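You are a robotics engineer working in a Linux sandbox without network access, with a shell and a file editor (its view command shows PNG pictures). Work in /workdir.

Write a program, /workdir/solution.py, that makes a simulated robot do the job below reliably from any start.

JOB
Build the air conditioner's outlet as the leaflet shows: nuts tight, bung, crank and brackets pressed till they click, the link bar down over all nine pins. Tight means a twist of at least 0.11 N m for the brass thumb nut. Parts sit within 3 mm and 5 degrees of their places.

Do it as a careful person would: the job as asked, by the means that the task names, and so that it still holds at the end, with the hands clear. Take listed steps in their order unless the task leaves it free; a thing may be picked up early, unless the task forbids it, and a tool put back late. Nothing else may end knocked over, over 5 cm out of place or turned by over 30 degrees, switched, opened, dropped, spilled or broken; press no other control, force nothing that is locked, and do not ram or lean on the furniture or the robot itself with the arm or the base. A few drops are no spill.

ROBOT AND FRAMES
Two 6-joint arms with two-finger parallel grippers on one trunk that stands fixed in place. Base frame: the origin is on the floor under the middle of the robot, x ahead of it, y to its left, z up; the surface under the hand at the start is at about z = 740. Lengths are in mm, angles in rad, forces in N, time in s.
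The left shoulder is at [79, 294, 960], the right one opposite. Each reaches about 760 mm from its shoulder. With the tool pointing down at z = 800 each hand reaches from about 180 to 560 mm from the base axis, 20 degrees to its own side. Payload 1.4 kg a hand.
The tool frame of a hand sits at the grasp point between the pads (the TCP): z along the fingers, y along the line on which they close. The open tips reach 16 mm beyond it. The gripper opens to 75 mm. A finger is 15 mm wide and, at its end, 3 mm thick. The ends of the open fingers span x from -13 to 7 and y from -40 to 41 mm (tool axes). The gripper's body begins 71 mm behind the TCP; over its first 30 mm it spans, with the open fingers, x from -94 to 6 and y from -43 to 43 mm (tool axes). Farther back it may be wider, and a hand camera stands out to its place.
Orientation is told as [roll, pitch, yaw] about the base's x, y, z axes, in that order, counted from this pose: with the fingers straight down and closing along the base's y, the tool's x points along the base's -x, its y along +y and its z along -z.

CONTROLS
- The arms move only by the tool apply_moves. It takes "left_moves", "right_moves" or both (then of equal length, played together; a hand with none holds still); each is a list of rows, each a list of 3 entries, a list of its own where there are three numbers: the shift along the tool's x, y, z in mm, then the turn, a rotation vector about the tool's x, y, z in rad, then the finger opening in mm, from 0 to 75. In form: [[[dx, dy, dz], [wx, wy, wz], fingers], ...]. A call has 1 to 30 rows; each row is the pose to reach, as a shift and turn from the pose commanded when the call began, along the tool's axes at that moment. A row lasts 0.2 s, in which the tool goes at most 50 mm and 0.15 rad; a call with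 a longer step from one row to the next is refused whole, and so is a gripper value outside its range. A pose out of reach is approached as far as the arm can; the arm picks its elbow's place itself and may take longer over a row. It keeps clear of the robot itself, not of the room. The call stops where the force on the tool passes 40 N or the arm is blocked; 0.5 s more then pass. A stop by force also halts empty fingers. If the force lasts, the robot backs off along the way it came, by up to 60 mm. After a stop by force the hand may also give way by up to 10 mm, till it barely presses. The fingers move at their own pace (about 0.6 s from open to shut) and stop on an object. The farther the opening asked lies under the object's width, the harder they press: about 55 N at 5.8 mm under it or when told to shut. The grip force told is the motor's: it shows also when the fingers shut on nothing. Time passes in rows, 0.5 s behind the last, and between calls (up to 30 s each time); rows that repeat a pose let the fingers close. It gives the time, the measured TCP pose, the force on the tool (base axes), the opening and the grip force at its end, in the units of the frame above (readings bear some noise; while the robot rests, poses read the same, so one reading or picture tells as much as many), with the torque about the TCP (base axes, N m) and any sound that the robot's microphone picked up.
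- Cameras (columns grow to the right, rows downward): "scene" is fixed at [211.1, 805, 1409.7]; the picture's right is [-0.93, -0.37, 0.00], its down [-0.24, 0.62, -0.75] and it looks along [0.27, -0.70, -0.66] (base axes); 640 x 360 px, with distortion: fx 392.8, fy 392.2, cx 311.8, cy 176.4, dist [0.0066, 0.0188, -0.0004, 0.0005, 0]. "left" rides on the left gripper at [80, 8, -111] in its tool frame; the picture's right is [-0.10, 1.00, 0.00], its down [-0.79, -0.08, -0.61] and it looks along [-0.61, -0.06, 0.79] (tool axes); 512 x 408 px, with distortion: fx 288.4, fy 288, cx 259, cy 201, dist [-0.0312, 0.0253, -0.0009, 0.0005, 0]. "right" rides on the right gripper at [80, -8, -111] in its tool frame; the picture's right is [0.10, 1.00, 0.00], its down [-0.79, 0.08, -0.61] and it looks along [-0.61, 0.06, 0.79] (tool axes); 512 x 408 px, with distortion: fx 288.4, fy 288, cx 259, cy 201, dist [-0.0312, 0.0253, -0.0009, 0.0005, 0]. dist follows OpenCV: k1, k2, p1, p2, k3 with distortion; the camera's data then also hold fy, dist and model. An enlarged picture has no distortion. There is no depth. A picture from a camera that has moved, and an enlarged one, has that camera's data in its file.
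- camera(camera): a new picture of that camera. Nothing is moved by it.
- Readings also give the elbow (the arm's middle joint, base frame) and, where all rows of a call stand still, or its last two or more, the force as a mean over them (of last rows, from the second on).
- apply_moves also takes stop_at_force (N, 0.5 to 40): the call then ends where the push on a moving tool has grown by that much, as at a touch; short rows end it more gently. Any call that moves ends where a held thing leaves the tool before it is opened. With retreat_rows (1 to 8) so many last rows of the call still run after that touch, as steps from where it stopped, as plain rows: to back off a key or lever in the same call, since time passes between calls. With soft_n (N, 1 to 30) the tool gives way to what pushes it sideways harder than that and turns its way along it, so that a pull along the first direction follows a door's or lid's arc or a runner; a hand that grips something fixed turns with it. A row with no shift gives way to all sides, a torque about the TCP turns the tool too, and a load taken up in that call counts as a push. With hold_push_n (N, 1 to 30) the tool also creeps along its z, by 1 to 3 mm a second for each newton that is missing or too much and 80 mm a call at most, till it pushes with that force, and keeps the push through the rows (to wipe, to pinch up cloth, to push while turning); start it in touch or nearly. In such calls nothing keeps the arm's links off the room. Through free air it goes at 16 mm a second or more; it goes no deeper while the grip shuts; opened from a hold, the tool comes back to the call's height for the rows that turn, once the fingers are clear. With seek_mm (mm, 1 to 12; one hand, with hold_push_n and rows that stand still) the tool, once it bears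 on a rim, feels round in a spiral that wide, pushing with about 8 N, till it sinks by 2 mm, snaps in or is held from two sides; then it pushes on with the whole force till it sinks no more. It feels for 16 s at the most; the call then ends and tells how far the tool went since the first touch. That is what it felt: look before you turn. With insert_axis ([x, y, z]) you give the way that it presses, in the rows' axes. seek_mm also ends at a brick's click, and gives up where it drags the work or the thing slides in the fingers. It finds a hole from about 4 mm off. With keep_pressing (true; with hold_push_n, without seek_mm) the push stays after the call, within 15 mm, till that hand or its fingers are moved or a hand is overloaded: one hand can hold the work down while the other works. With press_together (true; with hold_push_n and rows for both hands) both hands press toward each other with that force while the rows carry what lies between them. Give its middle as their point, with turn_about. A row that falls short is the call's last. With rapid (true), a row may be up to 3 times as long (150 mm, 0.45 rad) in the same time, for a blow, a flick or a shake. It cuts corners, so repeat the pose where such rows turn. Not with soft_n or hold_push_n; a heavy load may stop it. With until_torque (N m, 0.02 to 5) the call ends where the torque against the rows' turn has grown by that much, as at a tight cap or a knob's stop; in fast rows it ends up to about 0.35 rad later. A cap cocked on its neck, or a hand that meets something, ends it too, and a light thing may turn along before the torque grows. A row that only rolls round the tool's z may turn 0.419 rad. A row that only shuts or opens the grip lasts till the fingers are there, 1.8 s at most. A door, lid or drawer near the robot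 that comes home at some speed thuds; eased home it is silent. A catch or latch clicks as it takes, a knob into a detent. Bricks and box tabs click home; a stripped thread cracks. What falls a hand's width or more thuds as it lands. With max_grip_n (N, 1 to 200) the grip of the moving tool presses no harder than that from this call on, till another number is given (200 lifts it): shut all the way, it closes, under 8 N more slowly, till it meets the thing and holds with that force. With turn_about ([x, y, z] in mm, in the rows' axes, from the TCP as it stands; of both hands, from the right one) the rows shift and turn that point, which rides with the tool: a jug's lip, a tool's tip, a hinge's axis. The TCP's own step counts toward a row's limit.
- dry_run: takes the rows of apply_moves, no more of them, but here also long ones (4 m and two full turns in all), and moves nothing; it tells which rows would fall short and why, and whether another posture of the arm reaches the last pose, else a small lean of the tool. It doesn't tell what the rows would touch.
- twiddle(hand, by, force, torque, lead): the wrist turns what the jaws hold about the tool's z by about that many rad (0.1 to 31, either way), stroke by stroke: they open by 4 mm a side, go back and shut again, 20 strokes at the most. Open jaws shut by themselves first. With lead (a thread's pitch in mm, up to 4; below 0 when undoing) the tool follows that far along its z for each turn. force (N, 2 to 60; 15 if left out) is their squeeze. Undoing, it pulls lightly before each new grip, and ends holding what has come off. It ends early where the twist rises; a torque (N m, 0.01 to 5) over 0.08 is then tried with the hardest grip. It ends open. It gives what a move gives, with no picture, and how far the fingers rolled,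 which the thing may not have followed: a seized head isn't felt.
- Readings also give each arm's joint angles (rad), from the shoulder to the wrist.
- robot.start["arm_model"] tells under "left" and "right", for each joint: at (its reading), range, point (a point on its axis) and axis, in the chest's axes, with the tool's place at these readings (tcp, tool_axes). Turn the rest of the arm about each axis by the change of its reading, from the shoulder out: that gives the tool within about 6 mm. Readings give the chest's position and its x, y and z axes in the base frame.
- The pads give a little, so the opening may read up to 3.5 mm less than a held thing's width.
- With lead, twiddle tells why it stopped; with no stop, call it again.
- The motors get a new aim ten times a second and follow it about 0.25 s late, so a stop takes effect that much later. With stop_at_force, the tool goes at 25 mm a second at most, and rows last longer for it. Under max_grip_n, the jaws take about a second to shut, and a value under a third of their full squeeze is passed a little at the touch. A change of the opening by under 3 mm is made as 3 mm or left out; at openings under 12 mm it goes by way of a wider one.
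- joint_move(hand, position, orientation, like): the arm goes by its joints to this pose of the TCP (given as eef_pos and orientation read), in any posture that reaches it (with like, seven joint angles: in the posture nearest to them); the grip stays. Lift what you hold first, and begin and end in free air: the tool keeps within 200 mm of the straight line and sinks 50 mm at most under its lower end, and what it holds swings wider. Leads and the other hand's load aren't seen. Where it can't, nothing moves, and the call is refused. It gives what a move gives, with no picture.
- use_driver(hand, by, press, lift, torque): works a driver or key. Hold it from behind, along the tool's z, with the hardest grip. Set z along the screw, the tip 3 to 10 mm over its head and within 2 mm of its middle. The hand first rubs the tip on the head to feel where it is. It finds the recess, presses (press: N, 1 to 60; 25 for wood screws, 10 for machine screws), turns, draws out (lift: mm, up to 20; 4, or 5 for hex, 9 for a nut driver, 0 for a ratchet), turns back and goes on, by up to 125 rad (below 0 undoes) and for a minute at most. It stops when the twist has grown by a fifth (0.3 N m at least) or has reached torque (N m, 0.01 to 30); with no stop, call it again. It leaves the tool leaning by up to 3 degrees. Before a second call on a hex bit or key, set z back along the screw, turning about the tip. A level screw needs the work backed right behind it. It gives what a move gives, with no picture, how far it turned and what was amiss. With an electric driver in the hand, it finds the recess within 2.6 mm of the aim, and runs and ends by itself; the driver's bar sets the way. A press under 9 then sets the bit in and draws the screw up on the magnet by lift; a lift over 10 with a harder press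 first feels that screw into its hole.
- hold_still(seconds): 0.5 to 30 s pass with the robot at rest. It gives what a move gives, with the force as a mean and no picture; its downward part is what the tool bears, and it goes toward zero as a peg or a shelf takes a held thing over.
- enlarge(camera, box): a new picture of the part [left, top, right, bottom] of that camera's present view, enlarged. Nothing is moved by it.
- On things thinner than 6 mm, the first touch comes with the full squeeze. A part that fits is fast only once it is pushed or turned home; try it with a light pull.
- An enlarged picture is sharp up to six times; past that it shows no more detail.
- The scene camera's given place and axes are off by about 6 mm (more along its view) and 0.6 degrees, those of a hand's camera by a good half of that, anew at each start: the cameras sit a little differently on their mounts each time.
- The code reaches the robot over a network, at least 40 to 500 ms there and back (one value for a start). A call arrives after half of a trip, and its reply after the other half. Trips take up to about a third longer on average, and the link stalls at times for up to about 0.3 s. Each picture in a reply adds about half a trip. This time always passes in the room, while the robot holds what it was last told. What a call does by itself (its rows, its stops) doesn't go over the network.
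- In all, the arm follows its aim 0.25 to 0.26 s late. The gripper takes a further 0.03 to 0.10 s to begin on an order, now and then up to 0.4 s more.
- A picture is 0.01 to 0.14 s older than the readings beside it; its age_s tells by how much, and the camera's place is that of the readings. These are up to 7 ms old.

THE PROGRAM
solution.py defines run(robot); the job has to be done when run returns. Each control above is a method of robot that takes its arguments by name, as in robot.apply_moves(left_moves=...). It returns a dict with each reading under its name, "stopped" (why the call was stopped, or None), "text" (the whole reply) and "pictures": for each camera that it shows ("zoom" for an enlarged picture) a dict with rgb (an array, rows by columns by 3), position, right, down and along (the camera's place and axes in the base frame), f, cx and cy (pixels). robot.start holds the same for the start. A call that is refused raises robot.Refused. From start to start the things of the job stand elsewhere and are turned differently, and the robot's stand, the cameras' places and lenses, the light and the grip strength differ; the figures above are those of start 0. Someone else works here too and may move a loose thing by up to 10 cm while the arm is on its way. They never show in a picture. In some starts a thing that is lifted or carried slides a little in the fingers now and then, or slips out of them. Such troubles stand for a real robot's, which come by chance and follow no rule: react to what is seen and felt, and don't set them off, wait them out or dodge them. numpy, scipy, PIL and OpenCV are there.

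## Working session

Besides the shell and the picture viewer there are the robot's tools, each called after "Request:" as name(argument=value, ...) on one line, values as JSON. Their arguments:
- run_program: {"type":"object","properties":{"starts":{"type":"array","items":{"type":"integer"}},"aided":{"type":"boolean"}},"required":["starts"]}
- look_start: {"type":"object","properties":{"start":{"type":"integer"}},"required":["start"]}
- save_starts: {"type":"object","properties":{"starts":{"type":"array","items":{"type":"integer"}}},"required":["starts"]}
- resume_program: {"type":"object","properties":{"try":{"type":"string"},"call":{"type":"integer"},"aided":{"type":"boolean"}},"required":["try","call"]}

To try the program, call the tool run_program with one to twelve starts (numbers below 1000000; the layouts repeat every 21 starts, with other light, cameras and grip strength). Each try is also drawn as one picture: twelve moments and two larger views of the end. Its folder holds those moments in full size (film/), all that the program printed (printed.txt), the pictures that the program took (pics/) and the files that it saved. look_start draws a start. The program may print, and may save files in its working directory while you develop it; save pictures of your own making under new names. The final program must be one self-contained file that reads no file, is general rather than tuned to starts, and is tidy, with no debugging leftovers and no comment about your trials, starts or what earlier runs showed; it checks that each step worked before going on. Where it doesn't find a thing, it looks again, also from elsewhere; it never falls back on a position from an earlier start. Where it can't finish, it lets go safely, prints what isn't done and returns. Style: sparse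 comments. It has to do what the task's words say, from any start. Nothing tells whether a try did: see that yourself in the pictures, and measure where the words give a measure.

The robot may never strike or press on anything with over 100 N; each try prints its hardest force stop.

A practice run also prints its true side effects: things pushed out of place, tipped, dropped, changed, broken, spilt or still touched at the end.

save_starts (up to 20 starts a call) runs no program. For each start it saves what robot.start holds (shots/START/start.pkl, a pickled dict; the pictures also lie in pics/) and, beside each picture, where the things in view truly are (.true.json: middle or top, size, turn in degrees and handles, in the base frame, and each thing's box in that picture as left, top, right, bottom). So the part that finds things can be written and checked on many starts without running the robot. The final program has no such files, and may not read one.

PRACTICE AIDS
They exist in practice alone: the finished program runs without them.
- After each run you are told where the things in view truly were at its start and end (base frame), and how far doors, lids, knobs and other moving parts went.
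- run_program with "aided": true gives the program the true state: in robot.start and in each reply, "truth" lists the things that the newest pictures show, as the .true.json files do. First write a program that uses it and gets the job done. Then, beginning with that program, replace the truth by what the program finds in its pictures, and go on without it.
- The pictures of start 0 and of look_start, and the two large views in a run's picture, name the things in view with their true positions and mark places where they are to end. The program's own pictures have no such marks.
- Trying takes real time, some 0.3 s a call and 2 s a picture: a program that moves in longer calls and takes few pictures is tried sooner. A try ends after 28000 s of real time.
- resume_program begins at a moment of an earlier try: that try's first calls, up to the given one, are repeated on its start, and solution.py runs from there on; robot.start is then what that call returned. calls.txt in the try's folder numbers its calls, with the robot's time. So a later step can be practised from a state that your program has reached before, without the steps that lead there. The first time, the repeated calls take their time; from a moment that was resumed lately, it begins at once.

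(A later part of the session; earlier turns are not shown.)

```bash
cd /workdir && cat src/job.py src/dbg.py
```

```text
# ---------------------------------------------------------------- the job

PARKED = ((220, 500, 990), 30)
FINGER_VIEWS = (((420, 100, 900), -10, 10), ((400, 200, 900), -30, 10), ((440, 40, 900), -20, 20))
SURVEY = (((400, 150, 980), -10, 10), ((480, 40, 1000), -50, 20, 20), ((450, 250, 1000), -60, 10, 10),
          ((400, 170, 990), -80, -10, 10), ((310, 240, 990), -40), ((215, 200, 980), -90),
          ((420, 440, 1010), -80, -20, 10), ((460, 390, 990), 110, -10, -10), ((370, 320, 980), 120, 0, -10),
          ((215, 330, 980), 90))
CLICKING = (BUNG, CRANK, BRACKET)
SNAP_TRAVEL = 3.0
NUDGES = ((0, 0), (0, 0), (0.7, 0), (-0.7, 0), (0, 0.7), (0, -0.7), (0, 0), (0.9, 0.9), (-0.9, -0.9), (0.9, -0.9), (-0.9, 0.9))
SWIRL = np.vstack([circle(1.2, 8), np.zeros((3, 2))])
AXES = np.vstack([np.eye(3), -np.eye(3)])
Task = collections.namedtuple('Task', 'kind seat entry')
TASKS = [Task(kind, seat, entry) for kind, seats, entry in STEPS for seat in seats]


class Trouble(Exception):
    """Something didn't go as it was meant to."""


def mirrored(hand, p, yaw, pitch=0, roll=0):
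    s = SIDE[hand]
    return aimed((p[0], p[1] * s, p[2]), yaw * s, pitch, roll * s)


def surroundings(kind, T, margin):
    box = np.stack(np.meshgrid(*zip(kind.low - margin, kind.high + margin)), -1).reshape(-1, 3)
    return apply(T, box)


def misfit(kind, T, goal):
    """How far the part's foot lies beside its goal and over it, each at worst."""
    foot = level(oblong(kind.low[0], kind.high[0], kind.low[1], kind.high[1]) * (1 if kind in (BAR, LOUVRE) else 0.5), 0)
    d = apply(T, foot) - apply(goal, foot)
    return np.hypot(d[:, 0], d[:, 1]).max(), d[:, 2].max()


def in_place(kind, T, seat):
    d = inv(seat) @ T
    yaw = wrap(heading(d) / DEG, kind.turn) if kind.turn else 0
    beside, over = misfit(kind, d, rot_z(heading(d) - yaw * DEG))
    return beside < 2.7 and over < 2.5 + LEFT_AT[NUT] * (kind is NUT) and abs(yaw) < 4 and tilt(d) < 4.5 * DEG


class Job:
    def __init__(self, robot):
        self.belief = Belief(robot.start)
        self.scene = Scene(self.belief)
        self.planner = Planner(self.scene)
        self.arms = {hand: Arm(robot, hand, self.belief) for hand in SIDE}
        self.busy = sorted(SIDE, key=lambda hand: abs(self.arms[hand].read[1, 3]))

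    # ------------------------------------------------------------ getting about

    def use(self, hand):
        """That arm, with the other one out of its way."""
        for other in [h for h in self.busy if h != hand]:
            self.travel(self.arms[other], mirrored(other, *PARKED), 75)
            self.busy.remove(other)
        self.busy = [hand] * (hand is not None)
        return self.arms.get(hand)

    def travel(self, arm, T, opening=None):
        for _ in range(3):
            way = self.planner.way(arm, T, opening or 0)
            if arm.swing(way[:-1]) and arm.swing(way[-1:], 4, opening):
                return arm.trim()
            if arm.held:
                self.check_load(arm)
        raise Trouble('the arm was stopped on its way')

    def go(self, arm, T, step, stir=0, **how):
        if not arm.line(T, step, stir, **how):
            if arm.held:
                self.check_load(arm)
            raise Trouble('the arm was stopped')

    def hover(self, arm, T, step=6, **how):
        self.go(arm, T, step, 6, **how)
        if arm.force[2] < 4:
            arm.trim()

    def hit(self, arm, T):
        """Brings the tool to T, and rather a little too low than too high."""
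        lower = 0.0
        for _ in range(4):
            miss = (arm.pose() - T)[:3, 3]
            if np.hypot(*miss[:2]) < 0.9 and -1.5 < miss[2] < 0.4 + lower / 2:
                return
            lower = np.clip(lower + 0.6 * miss[2], 0, 1.5)
            self.go(arm, raised(T, -lower), 2, 5)

    # ------------------------------------------------------------ looking

    def calibrate(self, arm):
        for view in FINGER_VIEWS:
            self.travel(arm, mirrored(arm.hand, *view), 75)
            views = [arm.look()] + [arm.look(apply(arm.pose(), [(0, y, 4)]), 4) for y in (-38, 38)]
            if self.belief.match_fingers(arm.hand, views):
                return
        raise Trouble('the fingers do not show in their camera')

    def survey(self, first=False):
        views = []
        for hand in sorted(SIDE, key=lambda h: h not in self.busy):
            arm = self.use(hand)
            if first:
                self.calibrate(arm)
            for view in SURVEY:
                self.travel(arm, mirrored(hand, *view), 75)
                views.append(arm.look())
        self.scene.study(views)
        if self.scene.base is None:
            raise Trouble('the base was not found')

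    def approach(self, hand, p, which=0):
        """Brings a camera, if it can be that hand's, close to p."""
        for hand in sorted(SIDE, key=lambda h: h != hand):
            Ts = self.planner.vantages(hand, p)
            if len(Ts):
                arm = self.use(hand)
                self.travel(arm, Ts[min(which * 7, len(Ts) - 1)], 75)
                return arm
        raise Trouble('no camera gets near enough')

    def sight(self, arm, board):
        """Makes sure of where the base or a block lies, which a touch or a passer-by may have moved."""
        view = arm.look()
        for spread in ((1.5, 1.5, 0, 0, 0, 0.5), (8, 8, 0, 0, 0, 3)):
            self.belief.loosen(board, spread)
            if self.scene.see(view, board, 0.65).good:
                return
        for view in SURVEY[:4]:
            self.travel(arm, mirrored(arm.hand, *view))
            view = arm.look()
            if self.scene.find_large(board.kind, [view], 0.6) and self.scene.see(view, board, 0.65).good:
                break
        raise Trouble('the %s does not lie as it did' % board.kind.name)

    def inspect(self, thing, hand):
        """Makes sure where and how a loose part lies."""
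        kind = thing.kind
        for which in range(2):
            arm = self.approach(hand, thing.middle(), which)
            view = arm.look()
            self.scene.review(view)
            if thing not in self.scene.things:
                break
            if kind in SMALL:
                view = arm.look(thing.middle() + (kind.radius + 18) * AXES, 4)
            if thing.lodged or kind not in SMALL:
                self.belief.loosen(thing, (3, 3, 1, 1, 1, 4) if kind in SMALL else (4, 4, 1, 0.5, 0.3, 1))
                if self.scene.see(view, thing, 0.7).good:
                    return
            if kind in SMALL and self.scene.examine(view, thing):
                return
        self.scene.mistaken.append((kind, thing.middle()))
        self.scene.forget(thing)
        raise Trouble('the %s is not where it seemed to be' % kind.name)

    def search(self, kind, near):
        """Looks for a missing part, first around the given places."""
        for p in near:
            if not self.scene.loose(kind):
                view = self.approach(nearest_hand(p), p, 3).look()
                self.scene.review(view)
                if kind not in SMALL:
                    self.scene.find_large(kind, [view], 0.7)
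        if not self.scene.loose(kind):
            self.survey()

    def check_load(self, arm, view=None):
        """Sees how the part sits in the fingers now."""
        thing = arm.held
        view = view or arm.look(surroundings(thing.kind, arm.pose() @ thing.T, 8))
        for spread in ((0.15, 0.05, 0.15, 0.1, 0.4, 0.1), (3, 0.3, 3, 1, 8, 1)):
            self.belief.loosen(thing, spread, np.zeros(3))
            found = self.scene.see(view, thing, 0.6)
            if found.good:
                return
        if abs(arm.width - arm.grip_width) > 0.8 or found.score < 0.35:
            raise Trouble('the %s has left the fingers' % thing.kind.name)

    def read_seat(self, arm, thing, guess):
        """Where the part sits on the base as this camera sees it, or None if it doesn't show there."""
        base, kind = self.scene.base, thing.kind
        self.sight(arm, base)
        view = arm.look(surroundings(kind, base.T @ guess, 16), 4)
        self.scene.see(view, base, 0.6)
        spread = (1.5, 1.5, 3, 1.5, 1.5, 4 if kind.turn else 0.1) if kind in SMALL else (1.5, 1.5, 3, 2, 0.8, 0.4)
        self.belief.put(thing, base.T @ guess, spread, base.T, base)
        return inv(base.T) @ thing.T if self.scene.see(view, thing, 0.65).good else None

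    def measure(self, hand, thing, guess):
        p = apply(self.scene.base.T @ guess, thing.kind.middle)
        for which in range(-1 if hand in self.busy and self.arms[hand].sees(p) else 0, 2):
            sits = self.read_seat(self.arms[hand] if which < 0 else self.approach(hand, p, which), thing, guess)
            if sits is not None:
                return sits

    # ------------------------------------------------------------ picking and placing

    def pick(self, arm, thing, leg):
        kind, grip = thing.kind, thing.T @ leg.G
        opening = self.planner.opening(thing, grip, leg.first_clear)
        clear = apply(thing.T, kind.shape.corners)[:, 2].max() - apply(grip, CLOUD)[:, 2].min() + 5
        self.travel(arm, raised(grip, clear + 25), min(leg.width + 40, 75))
        for rise in (clear, 0):
            found = self.scene.see(arm.look(surroundings(kind, thing.T, 15), 4), thing)
            if found.shown and not found.good:
                raise Trouble('the %s does not lie as it did' % kind.name)
            if rise:
                self.hover(arm, raised(thing.T @ leg.G, rise), 12, opening=opening)
        self.go(arm, thing.T @ leg.G, 5, 6)
        self.scene.see(arm.look(surroundings(kind, thing.T, 8)), thing)
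        self.hit(arm, thing.T @ leg.G)
        self.belief.reframe(thing, arm.hand, arm.q, arm.pose(), True)
        arm.held, thing.lodged = thing, False
        arm.fingers(0, max_grip_n=200)
        arm.grip_width = arm.width
        centre = apply(thing.T, leg.centre)
        thing.T = shift(y=-centre[1]) @ thing.T
        self.belief.loosen(thing, (0.4, 0.2, 0.4, 1, 2, 1.5), centre)
        if not -3.6 < arm.width - leg.width < 1.5:
            raise Trouble('the fingers did not close on the %s' % kind.name)
        start = arm.pose()
        self.go(arm, raised(start, 14), 3.5)
        self.go(arm, raised(start, 40), 13, 2)
        self.check_load(arm)

    def release(self, arm, clear):
        thing, T = arm.held, arm.pose()
        self.belief.reframe(thing, arm.hand, arm.q, T, False)
        self.belief.loosen(thing, (1, 1, 2, 2, 2, 2 * bool(thing.kind.turn)))
        arm.held = None
        arm.fingers(self.planner.opening(thing, T, clear), 2)
        arm.line(raised(T, 35), 7, 2)

    def watch(self, arm, anchor, goal):
        """One picture of the held part together with where it is to go."""
        thing = arm.held
        view = arm.look(np.vstack([surroundings(thing.kind, T, 14) for T in (arm.pose() @ thing.T, goal)]), 3.5)
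        if anchor:
            self.scene.see(view, anchor, 0.6)
        self.check_load(arm, view)

    def place(self, arm, site, onto):
        """Lowers the held part onto the site, or into it."""
        thing, kind, entry = arm.held, arm.held.kind, site.entry
        seated = site.anchor is self.scene.base
        last = SNAP_TRAVEL if seated and kind in CLICKING else LEFT_AT[kind] - 0.7 if seated else 0.3

        def goal(rise=0.0, nudge=(0, 0), roll=0.0):
            return self.planner.world(site) @ shift(*nudge, rise) @ rot_x(roll * DEG) @ onto

        def aim(*how):
            return goal(*how) @ inv(thing.T)

        def is_in():
            with self.belief.trial():
                self.belief.loosen(site.anchor, (2, 2, 3, 1, 1, 1), goal()[:3, 3])
                self.watch(arm, site.anchor, goal())
                return misfit(kind, arm.pose() @ thing.T, goal())[1] < entry - 2.2

        self.travel(arm, raised(aim(), entry + 25))
        if site.anchor:
            self.sight(arm, site.anchor)
        self.watch(arm, site.anchor, goal())
        if not entry:
            self.hover(arm, raised(aim(), 4), 8)
            return arm.line(raised(aim(), -0.7), 1.5, 3)
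        for nudge in NUDGES:
            # The louvre's stubs are square: it goes in one edge first, and is slid against that side of the slots.
            start, roll = (np.add(nudge, (0, 1.3)), 8.0) if kind is LOUVRE else (nudge, 0.0)
            for _ in range(3):
                self.hover(arm, aim(entry + 3, start, roll))
                self.watch(arm, site.anchor, goal())
                if misfit(kind, arm.pose() @ thing.T, goal(entry + 3, start, roll))[0] < (0.7 if kind in SMALL else 1.2):
                    break
            arm.line(aim(entry - 4, start, roll), 1.5, 3)
            if kind is LOUVRE:
                arm.line(aim(entry - 4.5, (0, -2), roll), 0.7)
                arm.line(aim(entry - 7, (0, -0.5), roll / 2), 1, 3)
            done = is_in()
            if not done:
                arm.play([arm.aim(aim(entry - 4.5 - i / 4, xy + nudge, roll / 2)) for i, xy in enumerate(SWIRL)])
                done = is_in()
            if done:
                return arm.line(aim(last), 2, 3)
            self.go(arm, aim(entry + 6), 3, 1)
            self.sight(arm, site.anchor)
        raise Trouble('the %s does not go in' % kind.name)

    def carry(self, thing, leg):
        """One pick and place. A part that can't be placed goes back to where it was."""
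        arm, home = self.use(leg.hand), self.planner.home(thing)
        clear = leg.first_clear
        try:
            self.pick(arm, thing, leg)
            try:
                arm.clicked = False
                self.place(arm, leg.site, leg.onto)
            except Trouble:
                self.check_load(arm)
                self.place(arm, home, np.eye(4))
                raise
            clear, thing.lodged = leg.last_clear, leg.site.entry > 0
            if thing.kind in CLICKING and leg.site.anchor is self.scene.base:
                arm.press((arm.pose() @ thing.T)[:3, 3], 45, SNAP_TRAVEL + 1)
                thing.fast = arm.clicked
        finally:
            if arm.held:
                self.release(arm, clear)

    # ------------------------------------------------------------ nuts

    def tighten(self, nut, seat):
        base = self.scene.base
        plan = self.planner.stroke(nut, apply(base.T @ seat, (0, 0, 9.8)))
        if plan is None:
            raise Trouble('there is no room to turn the nut')
        hand, pitch, pad, first, last = plan
        arm, height = self.use(hand), (nut.seat - seat)[2, 3]

        def stud():
            return apply(base.T @ seat, (0, 0, 0))[:2]

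        def grip(yaw, at, lower=0.0):
            return aimed((*at, TABLE + seat[2, 3] + height + 9.8 - lower), yaw, pitch) @ pose(-pad)

        def sweep(a, b, step):
            return np.linspace(a, b, math.ceil(abs(a - b) / step) + 1)[1:]

        def sight():
            nonlocal height
            sits = self.read_seat(arm, nut, raised(seat, height))
            self.belief.forget(nut)
            if sits is not None:
                height = (sits - seat)[2, 3]
            nut.seat = raised(seat, height)

        self.travel(arm, raised(grip(first, stud()), 25), NUT_OPENING)
        sight()
        turned = 0.0
        while turned < 3600:
            self.hover(arm, grip(first, stud()), 5)
            sight()
            self.hit(arm, grip(first, stud()))
            arm.fingers(0, max_grip_n=20)
            at = stud()
            free = arm.play([arm.aim(grip(yaw, at, (first - yaw) / 360)) for yaw in sweep(first, last, 7)], until_torque=0.09)
            now = first - wrap(first - heading(arm.pose() @ DOWN) / DEG - 90, 360) - 90
            turned += first - now
            if not free and height < 1.8:
                arm.fingers(0, max_grip_n=200)
                rows = [joints(hand, arm.aim(grip(yaw, at))) for yaw in sweep(now, max(now - 60, last), 2.5)]
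                point = vec(*at, TABLE + seat[2, 3])
                rows = [forward(hand, q + 12 * min(i / 3, 1) * arm.leverage(q, point) * self.belief.flex(hand)) for i, q in enumerate(rows)]
                if rows and not arm.play(rows, until_torque=0.2):
                    arm.fingers(NUT_OPENING, 2, max_grip_n=200)
                    arm.line(raised(arm.pose(), 30), 8, 2)
                    sight()
                    nut.fast = True
                    return
                now = max(now - 60, last)
            height -= (first - now) / 360
            arm.fingers(NUT_OPENING)
            arm.play([arm.aim(grip(yaw, stud())) for yaw in sweep(now, first, 8)])
        raise Trouble('the nut does not come tight')

    # ------------------------------------------------------------ steps

    def occupant(self, task):
        return next((t for t in self.scene.all(task.kind) if t.seat is not None and gap(t.seat, task.seat)[0] < 12), None)

    def done(self, task):
        thing = self.occupant(task)
        return thing is not None and (thing.fast or task.kind not in CLICKING + (NUT,))

    def target(self, task):
        """The task's seat; the crank's follows the motor, which has some play on its studs."""
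        motor = self.occupant(TASKS[1])
        if task.kind is CRANK and motor:
            self.settle(nearest_hand(motor.middle()), motor, motor.seat, motor.seat)
            return shift(*motor.seat[:2, 3], task.seat[2, 3])
        return task.seat

    def settle(self, hand, thing, guess, seat):
        """Measures a part on the base, and counts it as fitted or as loose."""
        sits = self.measure(hand, thing, guess)
        thing.seat = sits if sits is not None and in_place(thing.kind, sits, seat) else None
        if thing.seat is None and (thing.fast or thing.kind is MOTOR and any(n.fast for n in self.scene.all(NUT))):
            thing.seat = guess if sits is None else sits
        if thing.seat is None:
            raise Trouble('the %s does not sit in its place' % thing.kind.name)
        self.belief.forget(thing)

    def choose(self, kind, goal):
        """The loose part that is easiest to bring there, and a hand to look at it."""
        options = []
        for thing in self.scene.loose(kind):
            leg = self.planner.leg(thing, goal, detours=False)
            far = gap(thing.T, self.planner.world(goal))[0]
            options.append(((leg.cost if leg else 50) + far / 500, thing, leg.hand if leg else nearest_hand(thing.middle())))
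        return min(options, key=lambda o: o[0])[1:]

    def fit(self, task):
        kind, thing, near = task.kind, None, []
        goal = Site(self.target(task), self.scene.base, task.entry, 0)
        spare = [t.seat for t in TASKS if t.kind is kind and t is not task and not self.occupant(t)]
        for _ in range(12):
            try:
                if kind is NUT and self.occupant(task):
                    self.tighten(self.occupant(task), task.seat)
                if self.done(task):
                    return True
                if thing not in self.scene.things:
                    self.search(kind, near)
                    if not self.scene.loose(kind):
                        break
                    thing, hand = self.choose(kind, goal)
                near = [thing.middle()]
                self.inspect(thing, hand)
                leg = self.planner.leg(thing, goal, spare)
                if leg is None:
                    raise Trouble('no grip reaches the %s and its place' % kind.name)
                hand = leg.hand
                try:
                    self.carry(thing, leg)
                finally:
                    near.insert(0, vec(*thing.middle()[:2], TABLE))
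                if leg.site is goal:
                    self.settle(hand, thing, raised(goal.T @ leg.onto, LEFT_AT[NUT] * (kind is NUT)), task.seat)
                    if kind in CLICKING and not thing.fast:
                        thing.seat = None
                        self.belief.put(thing, thing.T, (1, 1, 1, 1, 1, 1), on=self.scene.base)
                        raise Trouble('the %s has not clicked' % kind.name)
            except Trouble as trouble:
                print('again:', trouble)
        return self.done(task)

    def run(self):
        self.use(None)
        self.survey(True)
        for task in TASKS:
            if not self.fit(task):
                print('not done:', task.kind.name)
        self.use(None)


def run(robot):
    Job(robot).run()


# ---- debug
import time as _time, traceback as _tb, pickle as _pk
np.set_printoptions(precision=1,suppress=True,linewidth=200)
_OUT=open('out.txt','w'); _N=dict(pic=0,t=0,call=0,job=None); _print=print
def say(*a): _print('%4.0f c%d'%(_N['t'],_N['call']),*a,file=_OUT,flush=True)
def print(*a): say('PRINT',*a); _print(*a)
def _p(T): return '%s y%.0f t%.0f'%(T[:3,3],heading(T)/DEG,tilt(T)/DEG)
def _wrap(cls,name,before=None,after=None):
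    f=getattr(cls,name)
    def g(*a,**k):
        if before: before(*a,**k)
        r=f(*a,**k)
        if after: after(r,*a,**k)
        return r
    setattr(cls,name,g)
def _note(r,arm,reply):
    _N['t']=reply['time']; _N['call']+=reply is not arm.robot.start
    ex=[l[:150] for l in reply['text'].split('\n') if not l.startswith(('left_','right_','chest','time','left joints','right joints','stops so far')) and reply is not arm.robot.start]
    if ex or _N.get('press'): say('    !',arm.hand[0],'F',arm.force,'M',np.array(reply[arm.hand+'_ft_torque']).round(2).tolist(),'z%.1f'%arm.pose()[2,3],'w',arm.width,*ex)
_wrap(Arm,'note',None,_note)
def _look(v,arm,*a,**k): _N['pic']+=1; _N['call']+=1; v.n=_N['pic']; v.items=[]
_wrap(Arm,'look',None,_look)
def _snap(v):
    im=(255*(v.raw[:,:,::-1]/255.)**.75).astype(np.uint8)
    for uv,good in v.items:
        for p in uv[::2]: cv2.circle(im,tuple(np.round(p*8).astype(int)),5,(0,255,0) if good else (0,0,255),-1,cv2.LINE_AA,3)
    cv2.putText(im,str(v.n),(4,400),0,.6,(0,255,255),1); cv2.imwrite('v%03d.jpg'%v.n,im,[cv2.IMWRITE_JPEG_QUALITY,80])
def _see(f,S,v,t,least=.55):
    if _N.get('quiet') or least==0: return
    T=v.T@inv(S.belief.mount(v.hand))@t.T if t.held else t.T
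    v.items.append((edge_points(t.kind.shape,v,T,screens=() if t.held else S.screens(v,t,T))[1],f.good)); _snap(v)
    say('    v%d'%v.n,'held' if t.held else 'see',t.kind.name,'%.2f/%d s%.0f'%(f.score,f.amount,f.surprise),f.update[2]/MM_DEG,'' if f.good else 'BAD')
_wrap(Scene,'see',None,_see)
def _study(r,S,V):
    _N['quiet']=0
    for t in S.things: say('  thing',t.kind.name,_p(t.T),'w%.2f'%t.worth)
_wrap(Scene,'study',lambda *a:_N.update(quiet=1),_study)
_wrap(Scene,'examine',None,lambda r,S,v,t:say('  examine',t.kind.name,r,_p(t.T),'w%.2f'%t.worth))
_wrap(Scene,'forget',lambda S,t:say('  forget',t.kind.name,_p(t.T)))
_wrap(Belief,'match_fingers',None,lambda r,B,h,V:say('fingers',h,r,B.x[B.part(h,B.MOUNT)]/MM_DEG))
_wrap(Job,'fit',lambda J,t:say('FIT',t.kind.name,t.seat[:3,3],'cpu%.0f'%_time.process_time()),lambda r,J,t:say('FITTED',t.kind.name,r,'base',_p(J.scene.base.T)))
_wrap(Job,'carry',lambda J,t,l:say(' carry',t.kind.name,l.hand,'w%.1f cost%.1f'%(l.width,l.cost),'from',_p(t.T@l.G),'to',_p(J.planner.world(l.site)@l.onto@l.G),l.site.anchor.kind.name if l.site.anchor else 'table'))
_wrap(Job,'place',lambda J,a,s,o:say(' place w',a.width,a.reply[a.hand+'_grip_force']),lambda r,J,a,s,o:say(' placed F',a.force))
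_wrap(Job,'pick',None,lambda r,J,a,t,l:say(' picked inhand',log(t.T@l.G)/MM_DEG))
_wrap(Arm,'trim',lambda a:say('      trim',(a.read-a.sent)[:3,3],'%.1f'%(gap(a.read,a.sent)[1]/DEG)))
_wrap(Job,'read_seat',None,lambda r,J,a,t,g:say(' measure',t.kind.name,*([None] if r is None else (r[:3,3],Rotation.from_matrix(r[:3,:3]).as_euler('zyx',True)[::-1])),'ray',unit(apply(inv(J.scene.base.T)@a.pose(),(80,0,-111))-g[:3,3])*10,'base',J.scene.base.T[:2,3],'%.1f'%(heading(J.scene.base.T)/DEG)))
_wrap(Planner,'stroke',None,lambda r,*a:say(' stroke',r))
_wrap(Arm,'press',lambda *a:_N.update(press=1),lambda *a:_N.update(press=0))
_misfit=misfit
def misfit(k,T,g):
    r=_misfit(k,T,g); say('   misfit',np.array(r),(T-g)[:2,3],'F',[a.force for a in _N['job'].arms.values() if a.held]); return r
_play=Arm.play
def _pl(a,poses,opening=None,**how):
    r=_play(a,poses,opening,**how)
    if 'until_torque' in how: say('   turn',how,r,len(poses),'F',a.force,'M',a.reply[a.hand+'_ft_torque'],'w',a.width,a.reply[a.hand+'_grip_force'],'yaw%.0f'%(heading(a.pose()@DOWN)/DEG))
    return r
Arm.play=_pl
def run(robot):
    J=_N['job']=Job(robot)
    only=ONLY(robot.start) if 'ONLY' in globals() else None
    if only:
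        keep=[id(z) for i in only for z in STEPS[i][1]]; fit0=J.fit; J.fit=lambda t: fit0(t) if id(t.seat) in keep else True
    try: J.run()
    except Exception: say(_tb.format_exc()); _print(_tb.format_exc()[-300:])
    say('END cpu%.0f'%_time.process_time())
```

```bash
cd /workdir && cat src/plan.py
```

```text
# ---------------------------------------------------------------- room for the gripper

def skin(rings, step):
    """Points on the sides of a solid."""
    pts = []
    for a, b in zip(rings, rings[1:]):
        for t in np.linspace(0, 1, int(np.linalg.norm(b - a, axis=1).max() / step) + 2):
            ring = a + (b - a) * t
            for p, q in zip(ring, np.roll(ring, -1, 0)):
                pts += list(np.linspace(p, q, int(np.linalg.norm(q - p) / step) + 1, endpoint=False))
    return np.array(pts)


def gripper_cloud():
    """Points on the shut gripper, the side that each opens to, and the grade of berth that it needs."""
    groups = [(skin(s, (4, 7, 12)[i % 3]), 1 - 2 * (i // 3), i % 3) for i, s in enumerate(finger_solids(0))]
    bulk = [block(-96, 8, -46, 46, -92, -52), block(-96, 8, -1, 1, -53, -52), block(-75, -13, -30, 30, -195, -92),
            [level(oblong(62, 86, -22, 22), -103), level(oblong(66, 98, -22, 22), -122), level(oblong(40, 80, -22, 22), -150)],
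            block(0, 60, -8, 8, -128, -116)]
    groups += [(skin(s, 15), 0, 2) for s in bulk]
    return (np.vstack([g[0] for g in groups]).astype(np.float32),
            *(np.concatenate([np.full(len(g[0]), g[k]) for g in groups]) for k in (1, 2)))


CLOUD, CLOUD_SIDE, CLOUD_GRADE = gripper_cloud()
BERTHS = ((1, 0.8), (3, 2.5), (6, 7), (14, 22), (26, 28))


class Relief:
    """The height of what stands at each place, grown by each berth (sideways, upwards)."""

    def __init__(self, things, low=(-100, -760), high=(1020, 820), floor=TABLE, extra=None):
        self.low = vec(*low)
        self.height = np.full(tuple(np.subtract(high, low)), floor, np.float32)
        for shape, T, grow in things:
            for rings, (normals, offsets) in zip(shape.solids, shape.hulls):
                normals = normals @ T[:3, :3].T
                self.add(apply(T, np.vstack(rings)), normals, offsets + normals @ T[:3, 3], grow)
            if shape is PARTS_BLOCK.shape:
                i, j = self.cells(apply(T, (*MOTOR_HOLE, 0)))
                cv2.circle(self.height, (int(j), int(i)), 14, TABLE + 4, -1)
        if extra is not None:
            self.height = np.maximum(self.height, extra(self))
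        grown, maps, last = self.height, [], 0
        for aside, above in BERTHS:
            grown, last = cv2.dilate(grown, disc(aside - last)), aside
            maps.append(grown + above)
        self.maps = np.array(maps)

    def add(self, corners, normals, offsets, grow):
        at = np.clip(np.floor(corners[:, :2].min(0) - self.low - grow - 1), 0, None).astype(int)
        to = np.clip(np.ceil(corners[:, :2].max(0) - self.low + grow + 2), 0, None).astype(int)
        part = self.height[at[0]:to[0], at[1]:to[1]]
        if part.size:
            mask = np.zeros(part.shape, np.uint8)
            cv2.fillConvexPoly(mask, cv2.convexHull(np.int32((corners[:, :2] - self.low - at)[:, ::-1] * 16)), 1, shift=4)
            top, roofs = np.full(part.shape, -1e4, np.float32), normals[:, 2] > 0.3
            planes = (offsets[roofs] - (np.argwhere(mask) + self.low + at) @ normals[roofs, :2].T) / normals[roofs, 2]
            top[mask > 0] = planes.min(1, initial=corners[:, 2].max())
            np.maximum(part, cv2.dilate(top, disc(grow)), part)

    def cells(self, pts):
        i = np.clip((pts[..., :2] - (self.low - 0.5).astype(np.float32)).astype(np.int32), 0, np.array(self.height.shape) - 1)
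        return i[..., 0], i[..., 1]

    def over(self, pts, grade):
        """How far the lowest of the points lies over its berth."""
        return (pts[..., 2] - self.maps[(grade,) + self.cells(pts)]).min(-1)

    def room(self, Ts, openings, more=0, least=0):
        """The same for the gripper at each of the tool poses."""
        out = np.zeros(len(Ts))
        grade = np.clip(CLOUD_GRADE + more, least, len(BERTHS) - 1)
        for i in range(0, len(Ts), 500):
            T = Ts[i:i + 500].astype(np.float32)
            half = (np.broadcast_to(openings, len(Ts))[i:i + 500, None, None] * CLOUD_SIDE[:, None] / 2).astype(np.float32)
            out[i:i + 500] = self.over(CLOUD @ T[:, :3, :3].transpose(0, 2, 1) + T[:, None, :3, 3] + half * T[:, None, :3, 1], grade)
        return out


# ---------------------------------------------------------------- grips

ALL_ROUND = range(0, 180, 15)
STANDING, LYING = np.eye(4), rot_y(math.pi / 2)
PADS = (((0, 0, 8.5), 0.0), ((1, 0, 12.5), 0.3), ((3, 0, 14), 0.8))
# Where a part can be held: the point between the pads, about how wide it is there,
# the headings of the closing line in the given axes, and a cost.
HOLDS = {
    BUNG: [((0, 0, 13), 17, STANDING, [90], 0)],
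    NUT: [((0, 0, 9.8), 19.8, STANDING, [90], 0)],
    MOTOR: [((0, 0, z), 28.2, STANDING, range(60, 121, 10), c) for z, c in ((11, 0), (15.5, 0.6))] +
           [((0, 0, 27.5), 5, STANDING, ALL_ROUND, 2)],
    CRANK: [((0, 0, z), 13, STANDING, (0, 30, 60, 84, 96, 120, 150), 0) for z in (13, 17, 21, 29)] + [((0, 0, 17.5), 35, LYING, [0], 2)] +
           [((x, 7.55, 32), 28.1, STANDING, [90], 1.2 + abs(x) / 3) for x in (-1, 0, 1)],
    BRACKET: [((x, 0, z), 30, STANDING, [90], abs(x) / 5) for x in (-2, 0, 2) for z in (19, 28)] +
             [((0, y, z), 11.8, STANDING, [0], c) for y, z, c in ((0, 18, 0), (10, 28, 0.5), (-10, 28, 0.5))] +
             [((x, y * s, z), w, LYING, [90 + a * s for a in angles], 2) for x in (-1.5, 1.5) for s in (1, -1)
              for y, z, w, angles in ((0, 22.6, 38.5, (30, 40)), (2.6, 18.2, 41.5, (53, 63)), (7, 17.5, 35, (90,)))],
    VANE: [((0, y, z), 2.3, STANDING, [0], abs(y) / 30) for y, z in ((2, 46), (-3, 42), (-8, 40), (-13, 38))] +
          [((0, 17, 61), 4.4, STANDING, ALL_ROUND, 1.2), ((0, -1.7, 34), 46.2, STANDING, [90], 2.5)],
    BAR: [((x, 0, z), w, STANDING, [a], c + abs(x) / 45) for x in (-111.5, -31.5, 48.5)
          for z, w, a, c in ((6, 13.9, 90, 0), (9, 23.4, 0, 0.6), (10, 23.4, 0, 1))],
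    LOUVRE: [((x, 0, 1), 42, STANDING, [90], abs(x) / 40) for x in range(-100, 101, 5)]}
SPARES = (14.0, 9.0, 6.0, 4.5)
NUT_OPENING = 29.0
# How far over its seat a part may be when the fingers open.
LEFT_AT = {BUNG: 0.0, MOTOR: 1.5, NUT: 5.0, CRANK: 0.0, VANE: 1.0, BAR: 1.0, BRACKET: 0.0, LOUVRE: 1.0}


class Grips:
    """Every way to hold a kind of part, as tool poses in the part's axes."""

    def __init__(self, kind):
        self.kind, self._clear = kind, {}
        rows = []
        for centre, nominal, axes, headings, cost in HOLDS[kind]:
            pts = kind.shape.points[np.linalg.norm(kind.shape.points - centre, axis=1) < 130]
            for yaw in [a - 90 + flip for a in headings for flip in (0, 180)[:2 if kind.turn == 360 else 1]]:
                for pitch in sorted({*range(-180, 180, 10), -135, -45, 45, 135}) if kind in SMALL else range(-50, 51, 5):
                    for pad, extra in PADS:
                        G = pose(centre) @ axes @ aimed((0, 0, 0), yaw, pitch) @ pose(-vec(*pad))
                        local = apply(inv(G), pts)
                        low, high = self.shut(local[np.abs(local[:, 1]) < nominal / 2 + 25])
                        if abs(high - low - nominal) < 1.2:
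                            G = G @ shift(y=(low + high) / 2)
                            span = 2 * np.abs(local[:, 1] - (low + high) / 2).max()
                            rows.append((G, high - low, span, apply(G, pad), cost + extra))
        self.G, self.width, self.span, self.centre, self.cost = map(np.array, zip(*rows))

    @staticmethod
    def shut(pts):
        """Where the two pads meet these points, if they do so well inside their rims and nothing else is met."""
        x, y, z = pts.T
        depth = (-54, -33, -11.4, 16)
        rim = np.minimum(np.minimum(16 - z, 7 - x), (x - np.interp(z, depth, (-96, -49, -26, -5.5))) * 0.8)
        pad = (rim > 1.2) & (z > -11)
        if not pad.any():
            return 0, 0
        low, high = y[pad].min(), y[pad].max()
        out = np.maximum(low - y, y - high)
        met = (rim > -0.6) & (z > -95) & (out > np.interp(z, (-50, -49, -33, -11.4), (-99, 3, 2, 0.5)))
        return (0, 0) if met.any() else (low, high)

    def clear(self, T):
        """For each grip, the width that the fingers must open past to come down over the part at T; inf if none will do."""
        key = tuple(np.round(T[2, :3], 2))
        if key not in self._clear:
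            R = pose(R=T[:3, :3])
            Ts, clear = R @ self.G, np.full(len(self.G), np.inf)
            own = Relief([(self.kind.shape, R, 0)], (-240, -240), (240, 240), -1000)
            for widths in (self.width, self.span):
                k = np.flatnonzero((Ts[:, 2, 2] < -0.3) & (np.abs(Ts[:, 2, 1]) < 0.3) & (clear == np.inf) & (widths < 62))
                k = k[own.room(Ts[k], widths[k] + SPARES[2]) > 0]
                clear[k] = widths[k]
            self._clear[key] = clear
        return self._clear[key]


def upright(kind, T):
    """A round part's pose, spun so that its x leans up as far as it can."""
    return T @ rot_z(math.atan2(T[2, 1], T[2, 0])) if kind.turn == 0 and abs(T[2, 2]) < 0.95 else T


def likenesses(kind):
    return [rot_z(a * DEG) for a in range(0, 360, kind.turn or 15)]


Site = collections.namedtuple('Site', 'T anchor entry cost')
Leg = collections.namedtuple('Leg', 'hand G width centre site onto cost first_clear last_clear')


class Planner:
    """Finds grips, places to change the grip at, and ways through the air."""

    def __init__(self, scene):
        self.scene, self.belief, self.grips = scene, scene.belief, {}
        feet = Shape([rod(64, 800, 1400, root(hand)[:2]) for hand in SIDE], step=500)
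        self.body = Relief([(BEAM, np.eye(4), 0), (feet, np.eye(4), 0)], high=(200, 820), floor=0)

    def relief(self, but=None):
        things = [(BEAM, np.eye(4), 0)]
        for t in sorted(self.scene.standing(but), key=lambda t: t.kind not in BOARDS):
            known = t.seat is not None or t in self.belief.things
            things.append((t.kind.shape, t.T, 8 if t.kind is LEAFLET else 0 if known else 4))
        return Relief(things, extra=self.strange)

    def spread(self, relief, grid):
        """A map on the scene's coarse grid, brought to the relief's."""
        M = np.array([[CELL, 0, GRID_Y[0] - relief.low[1]], [0, CELL, GRID_X[0] - relief.low[0]]])
        return cv2.warpAffine(grid.astype(np.uint8), M, relief.height.shape[::-1]) > 0

    def strange(self, relief):
        """Things that are no part of the job are given a hand's width."""
        return TABLE + np.float32(45) * self.spread(relief, self.scene.strange)

    def postures(self, hand, Ts):
        x = self.belief.x[self.belief.part(hand)]
        return joints(hand, inv(about(root(hand), x[Belief.ROOT])) @ Ts) - x[:6]

    def reach(self, hand, Ts, rise=45):
        return np.minimum(slack(self.postures(hand, Ts)), slack(self.postures(hand, raised(Ts, rise))))

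    def allowed(self, hand, Ts, openings):
        """Whether the robot, which goes by its own readings, takes these poses to be clear of its body."""
        ok = Ts[:, 0, 3] > 340
        k = np.flatnonzero(~ok)
        if len(k):
            read = np.array([forward(hand, q) for q in self.postures(hand, Ts[k])])
            ok[k] = self.body.room(read, np.broadcast_to(openings, len(Ts))[k], least=2) > 0
        return ok

    def price(self, relief, hand, Ts, widths, clears, weight=1.0):
        """What it costs to hold something with each of these tool poses; inf where it can't be done."""
        ease = self.reach(hand, Ts)
        cost = weight * (np.arccos(np.clip(-Ts[:, 2, 2], -1, 1)) / 0.75) ** 2 + 8 * np.maximum(0.16 - ease, 0)
        cost[ease < 0.045] = np.inf
        for openings, more, fine in ((clears + SPARES[3], 0, np.inf), (widths, 0, np.inf), (clears + SPARES[2], 0, 1.0),
                                     (clears + SPARES[0], 0, 0.5), (clears + SPARES[1], 1, 0.7)):
            k = np.flatnonzero(cost < np.inf)
            cost[k[relief.room(Ts[k], openings[k], more) < 0]] += fine
        k = np.flatnonzero(cost < np.inf)
        cost[k[~self.allowed(hand, Ts[k], clears[k] + SPARES[0])]] = np.inf
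        return cost

    def prices(self, relief, kind, T, only=None, weight=1.0):
        """For each hand and grip, the price with the part at T and which likeness of it has that."""
        grips, like = self.grips[kind], np.array(likenesses(kind))
        cost = np.full((len(SIDE), len(grips.G), len(like)), np.inf)
        clears = np.array([grips.clear(T @ S) for S in like]).T
        for h, hand in enumerate(SIDE):
            g, s = np.nonzero((clears < np.inf) & (True if only is None else only[h][:, None]))
            if len(g) and shoulder_distance(hand, T[:3, 3]) < 800:
                cost[h, g, s] = self.price(relief, hand, T @ like[s] @ grips.G[g], grips.width[g], clears[g, s], weight)
        return cost.min(2), cost.argmin(2)

    def opening(self, thing, T, clear):
        """How wide the fingers may open around the part with the tool at T."""
        relief = self.relief(thing)
        return min(clear + next((s for s in SPARES if relief.room(T[None], clear + s)[0] > 0), SPARES[-1]), 75)

    def way(self, arm, goal, opening):
        """Postures that lead up, across and down to the goal."""
        relief, hand, widest = self.relief(), arm.hand, max(opening, arm.width)

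        def room(Ts):
            over = relief.room(Ts, widest, 4)
            if arm.held:
                load = apply(arm.held.T, arm.held.kind.shape.points[::5])
                over = np.minimum(over, relief.over(load @ Ts[:, :3, :3].transpose(0, 2, 1) + Ts[:, None, :3, 3], 4))
            return over

        def within(q):
            return np.clip(q, Q_LOW + 0.035, Q_HIGH - 0.035)

        ends = np.array([arm.pose(), goal])
        up, down = ([within(joints(hand, arm.aim(raised(T, rise)))) for rise in np.linspace(0, need, math.ceil(need / 25) + 1)]
                    for T, need in zip(ends, np.clip(-room(ends), 0, 150)))
        best = None
        for back, out in ((0, 0), (0.1, 0), (0, 0.25), (0.2, 0), (0.1, 0.45), (0.35, 0), (0.3, 0.45), (0.5, 0)):
            across = within(np.linspace(up[-1], down[-1], 24) - vec(0, back, out, -out / 2, 0, 0))
            read = np.array([forward(hand, q) for q in across])
            true = read @ np.array([self.belief.error(hand, q) for q in across])
            worst = min(room(true).min() + 8, self.body.room(read, widest, least=2).min())
            if slack(across).min() > -0.01 and (best is None or worst > best[0]):
                best = worst, list(across[[0, -1]]) * bool(back + out)
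                if worst > 0:
                    break
        return up[1:] + (best[1] if best else []) + down[::-1]

    def vantages(self, hand, p):
        """Tool poses from which the camera has a close, free view of p, the best first."""
        relief, eye = self.relief(), self.belief.mount(hand)[:3, 3]
        rows = [(aimed(p, yaw, pitch) @ pose(-vec(*spot)), cost + abs(pitch - 15) / 40)
                for spot, cost in (((15, 0, 70), 0), ((20, 0, 130), 0.7), ((60, 0, 200), 1.8))
                for yaw in range(-180, 180, 20) for pitch in range(-20, 61, 10)]
        Ts, cost = map(np.array, zip(*rows))
        q = self.postures(hand, Ts)
        cost += 0.25 * np.abs(q[:, 5]) + 8 * np.maximum(0.2 - slack(q), 0)
        ok = slack(q) > 0.08
        ok[ok] = relief.room(Ts[ok], 75, 3) > 0
        ok[ok] = self.allowed(hand, Ts[ok], 85)
        rays = p + ((Ts[:, :3, :3] @ eye + Ts[:, :3, 3]) - p)[:, None] * np.linspace(0.2, 1, 25)[:, None]
        cost += 2 * (relief.over(rays, 3) < -22)
        return Ts[ok][np.argsort(cost[ok])]

    def touch(self, thing, point, opening):
        """The hand and the most upright tool pose that put the fingertips on the point."""
        relief = self.relief(thing)
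        yaws = range(-180, 180, 15) if not opening else [heading(thing.T) / DEG + a for a in (0, 180)]
        Ts = np.array([aimed(point, yaw, pitch) @ shift(-1 - pitch / 12, 0, -16) for yaw in yaws for pitch in range(-30, 51, 5)])
        cost = [self.price(relief, hand, Ts, *np.full((2, len(Ts)), opening)) for hand in SIDE]
        h, i = np.unravel_index(np.argmin(cost), np.shape(cost))
        return (list(SIDE)[h], Ts[i]) if cost[h][i] < np.inf else (None, None)

    def stroke(self, nut, centre):
        """The hand, pitch, pad point and the two yaws of the longest clockwise stroke about centre."""
        relief, yaws, best = self.relief(nut), np.arange(-360, 360, 5), (0, None)
        for hand in [h for h in SIDE if shoulder_distance(h, centre) < 760]:
            for pitch in range(0, 51, 5):
                for pad, extra in PADS:
                    Ts = np.array([aimed(centre, yaw, pitch) @ pose(-vec(*pad)) for yaw in yaws[:72]])
                    ok = self.reach(hand, Ts, 25) > 0.07
                    ok[ok] = relief.room(Ts[ok], NUT_OPENING) > 0
                    edges = np.flatnonzero(np.diff(np.concatenate([[0], ok, ok, [0]]))).reshape(-1, 2)
                    for first, end in edges:
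                        worth = min(yaws[end - 1] - yaws[first], 180) - 1.5 * pitch - 30 * extra + 200
                        if worth > best[0] and end - first > 5:
                            middle, half = (yaws[end - 1] + yaws[first]) / 2, min(yaws[end - 1] - yaws[first], 180) / 2
                            best = worth, (hand, pitch, vec(*pad), middle + half, middle - half)
        return best[1]

    def clearings(self, relief, radius):
        """Flat, free spots before each arm and between them."""
        height = relief.height
        edge = cv2.dilate(height, disc(1)) > cv2.erode(height, disc(1)) + 0.3
        fit_for = self.spread(relief, self.scene.bare) & (height == TABLE)
        for thing in self.scene.things:
            if thing.kind in BOARDS:
                fit_for |= np.abs(height - thing.T[2, 3] - BOARDS[thing.kind]) < 0.4
                for x, y, r, _ in HOLLOWS.get(thing.kind, ()):
                    i, j = relief.cells(apply(thing.T, (x, y, 0)))
                    edge[i - r:i + r, j - r:j + r] = True
        free = cv2.distanceTransform((fit_for & ~edge).astype(np.uint8), cv2.DIST_L2, 3)
        away = cv2.distanceTransform((height < TABLE + 24).astype(np.uint8), cv2.DIST_L2, 3)
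        cells = np.argwhere((free > radius)[::4, ::4]) * 4
        worth = np.minimum(free, radius + 15)[tuple(cells.T)] + 0.5 * np.minimum(away, 110)[tuple(cells.T)]
        spots = []
        for wish in [(x, y * s) for x, y in ((330, 300), (450, 300), (330, 70), (450, 70)) for s in (1, -1)] * bool(len(cells)):
            i, j = cells[(worth - 0.4 * np.linalg.norm(cells + relief.low - wish, axis=1)).argmax()]
            spot = vec(*(relief.low + (i, j)), height[i, j])
            spots += [spot] * all(np.linalg.norm(spot - s) > 40 for s in spots)
        return spots

    def sites(self, relief, thing, spare_seats):
        """Where the part could be set down to be taken anew."""
        kind, sites = thing.kind, []
        yaws = [rot_z(a * DEG) for a in range(0, 360, 30)]
        if kind is VANE:
            holes = [(b, shift(x, y, 5)) for b in self.scene.all(VANE_BLOCK) for x, y in VANE_NESTS]
            for anchor, at in holes + [(self.scene.base, seat) for seat in spare_seats]:
                sites += [Site(at @ yaw, anchor, 10, 0.5) for yaw in yaws]
        if kind is BRACKET:
            sites += [Site(shift(115, y, 4.7) @ rot_z(math.pi / 2), b, 10.3, 0.3) for b in self.scene.all(PARTS_BLOCK) for y in (-25, 25)]
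        rests = kind.rests[{CRANK: slice(1, 3), BRACKET: slice(1, 2), MOTOR: slice(1), BUNG: slice(2), NUT: slice(2)}.get(kind, slice(0))]
        level = pose(R=upright(kind, thing.T)[:3, :3])
        if kind in SMALL and level[2, 2] < 0.7 and all(np.linalg.norm(level[2, :3] - r[2, :3]) > 0.15 for r in rests):
            rests = rests + [kind.set_down(level)]
        for spot in self.clearings(relief, 0.6 * kind.radius + 4) if rests else ():
            for rest in rests:
                stands = rest[2, 2] > 0.7
                sites += [Site(pose(spot) @ yaw @ rest, None, 0, 0.5 if stands or kind.turn else 3)
                          for yaw in yaws[:(kind.turn // 30 or 1) if stands else None]]
        pts = kind.shape.points[::3]
        return [s for s in sites for p in [apply(self.world(s), pts)]
                if relief.over(p[p[:, 2] > p[:, 2].min() + s.entry + 3.5], 1) > 0]

    def home(self, thing):
        """The site at which the part lies now."""
        board = next((t for t, inside in self.scene.beneath(thing.middle()) if inside > 0), None)
        if board is None or board.kind is RACK:
            return Site(thing.T, None, 0, 0)
        depth = TABLE + BOARDS[board.kind] - apply(thing.T, thing.kind.shape.corners)[:, 2].min()
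        return Site(inv(board.T) @ thing.T, board, depth * (depth > 5 and thing.T[2, 2] > 0.98), 0)

    @staticmethod
    def world(site):
        return site.T if site.anchor is None else site.anchor.T @ site.T

    def leg(self, thing, goal, spare_seats=(), detours=True):
        """The first pick and place of the cheapest way to bring the part to the goal."""
        kind, relief = thing.kind, self.relief(thing)
        if kind not in self.grips:
            self.grips[kind] = Grips(kind)
        grips, like = self.grips[kind], likenesses(kind)
        now, end = upright(kind, thing.T), self.world(goal)
        first, first_like = self.prices(relief, kind, now)
        last, last_like = self.prices(relief, kind, raised(end, LEFT_AT[kind]), weight=2.0)
        carry = grips.cost + 2.5
        total, sites, there = [first + carry + last], [goal], [last_like]
        if total[0].min() > 9 and detours and first.min() < np.inf and last.min() < np.inf:
            between = self.sites(relief, thing, spare_seats)
            for only in (np.isfinite(first) | np.isfinite(last), None):
                if between and min(t.min() for t in total) > (9 if only is not None else 18):
                    cost, which = map(np.array, zip(*[self.prices(relief, kind, self.world(s), only) for s in between]))
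                    fee = np.array([s.cost + sum(gap(self.world(s), T)[0] for T in (now, end)) / 700 for s in between])[:, None, None]
                    onward = (cost + carry + last).min((1, 2), keepdims=True) + fee
                    for _ in range(2 * (only is None)):
                        onward = np.minimum(onward, (cost + carry + (cost + onward).min(0)).min((1, 2), keepdims=True) + fee)
                    total, sites, there = total + list(first + carry + cost + onward), sites + between, there + list(which)
        s, h, g = np.unravel_index(np.argmin(total), np.shape(total))
        if total[s][h, g] == np.inf:
            return None
        S, onto = inv(thing.T) @ now @ like[first_like[h, g]], like[there[s][h, g]]
        return Leg(list(SIDE)[h], S @ grips.G[g], grips.width[g], apply(S, grips.centre[g]), sites[s], onto @ inv(S),
                   total[s][h, g], grips.clear(thing.T @ S)[g], grips.clear(self.world(sites[s]) @ onto)[g])
```

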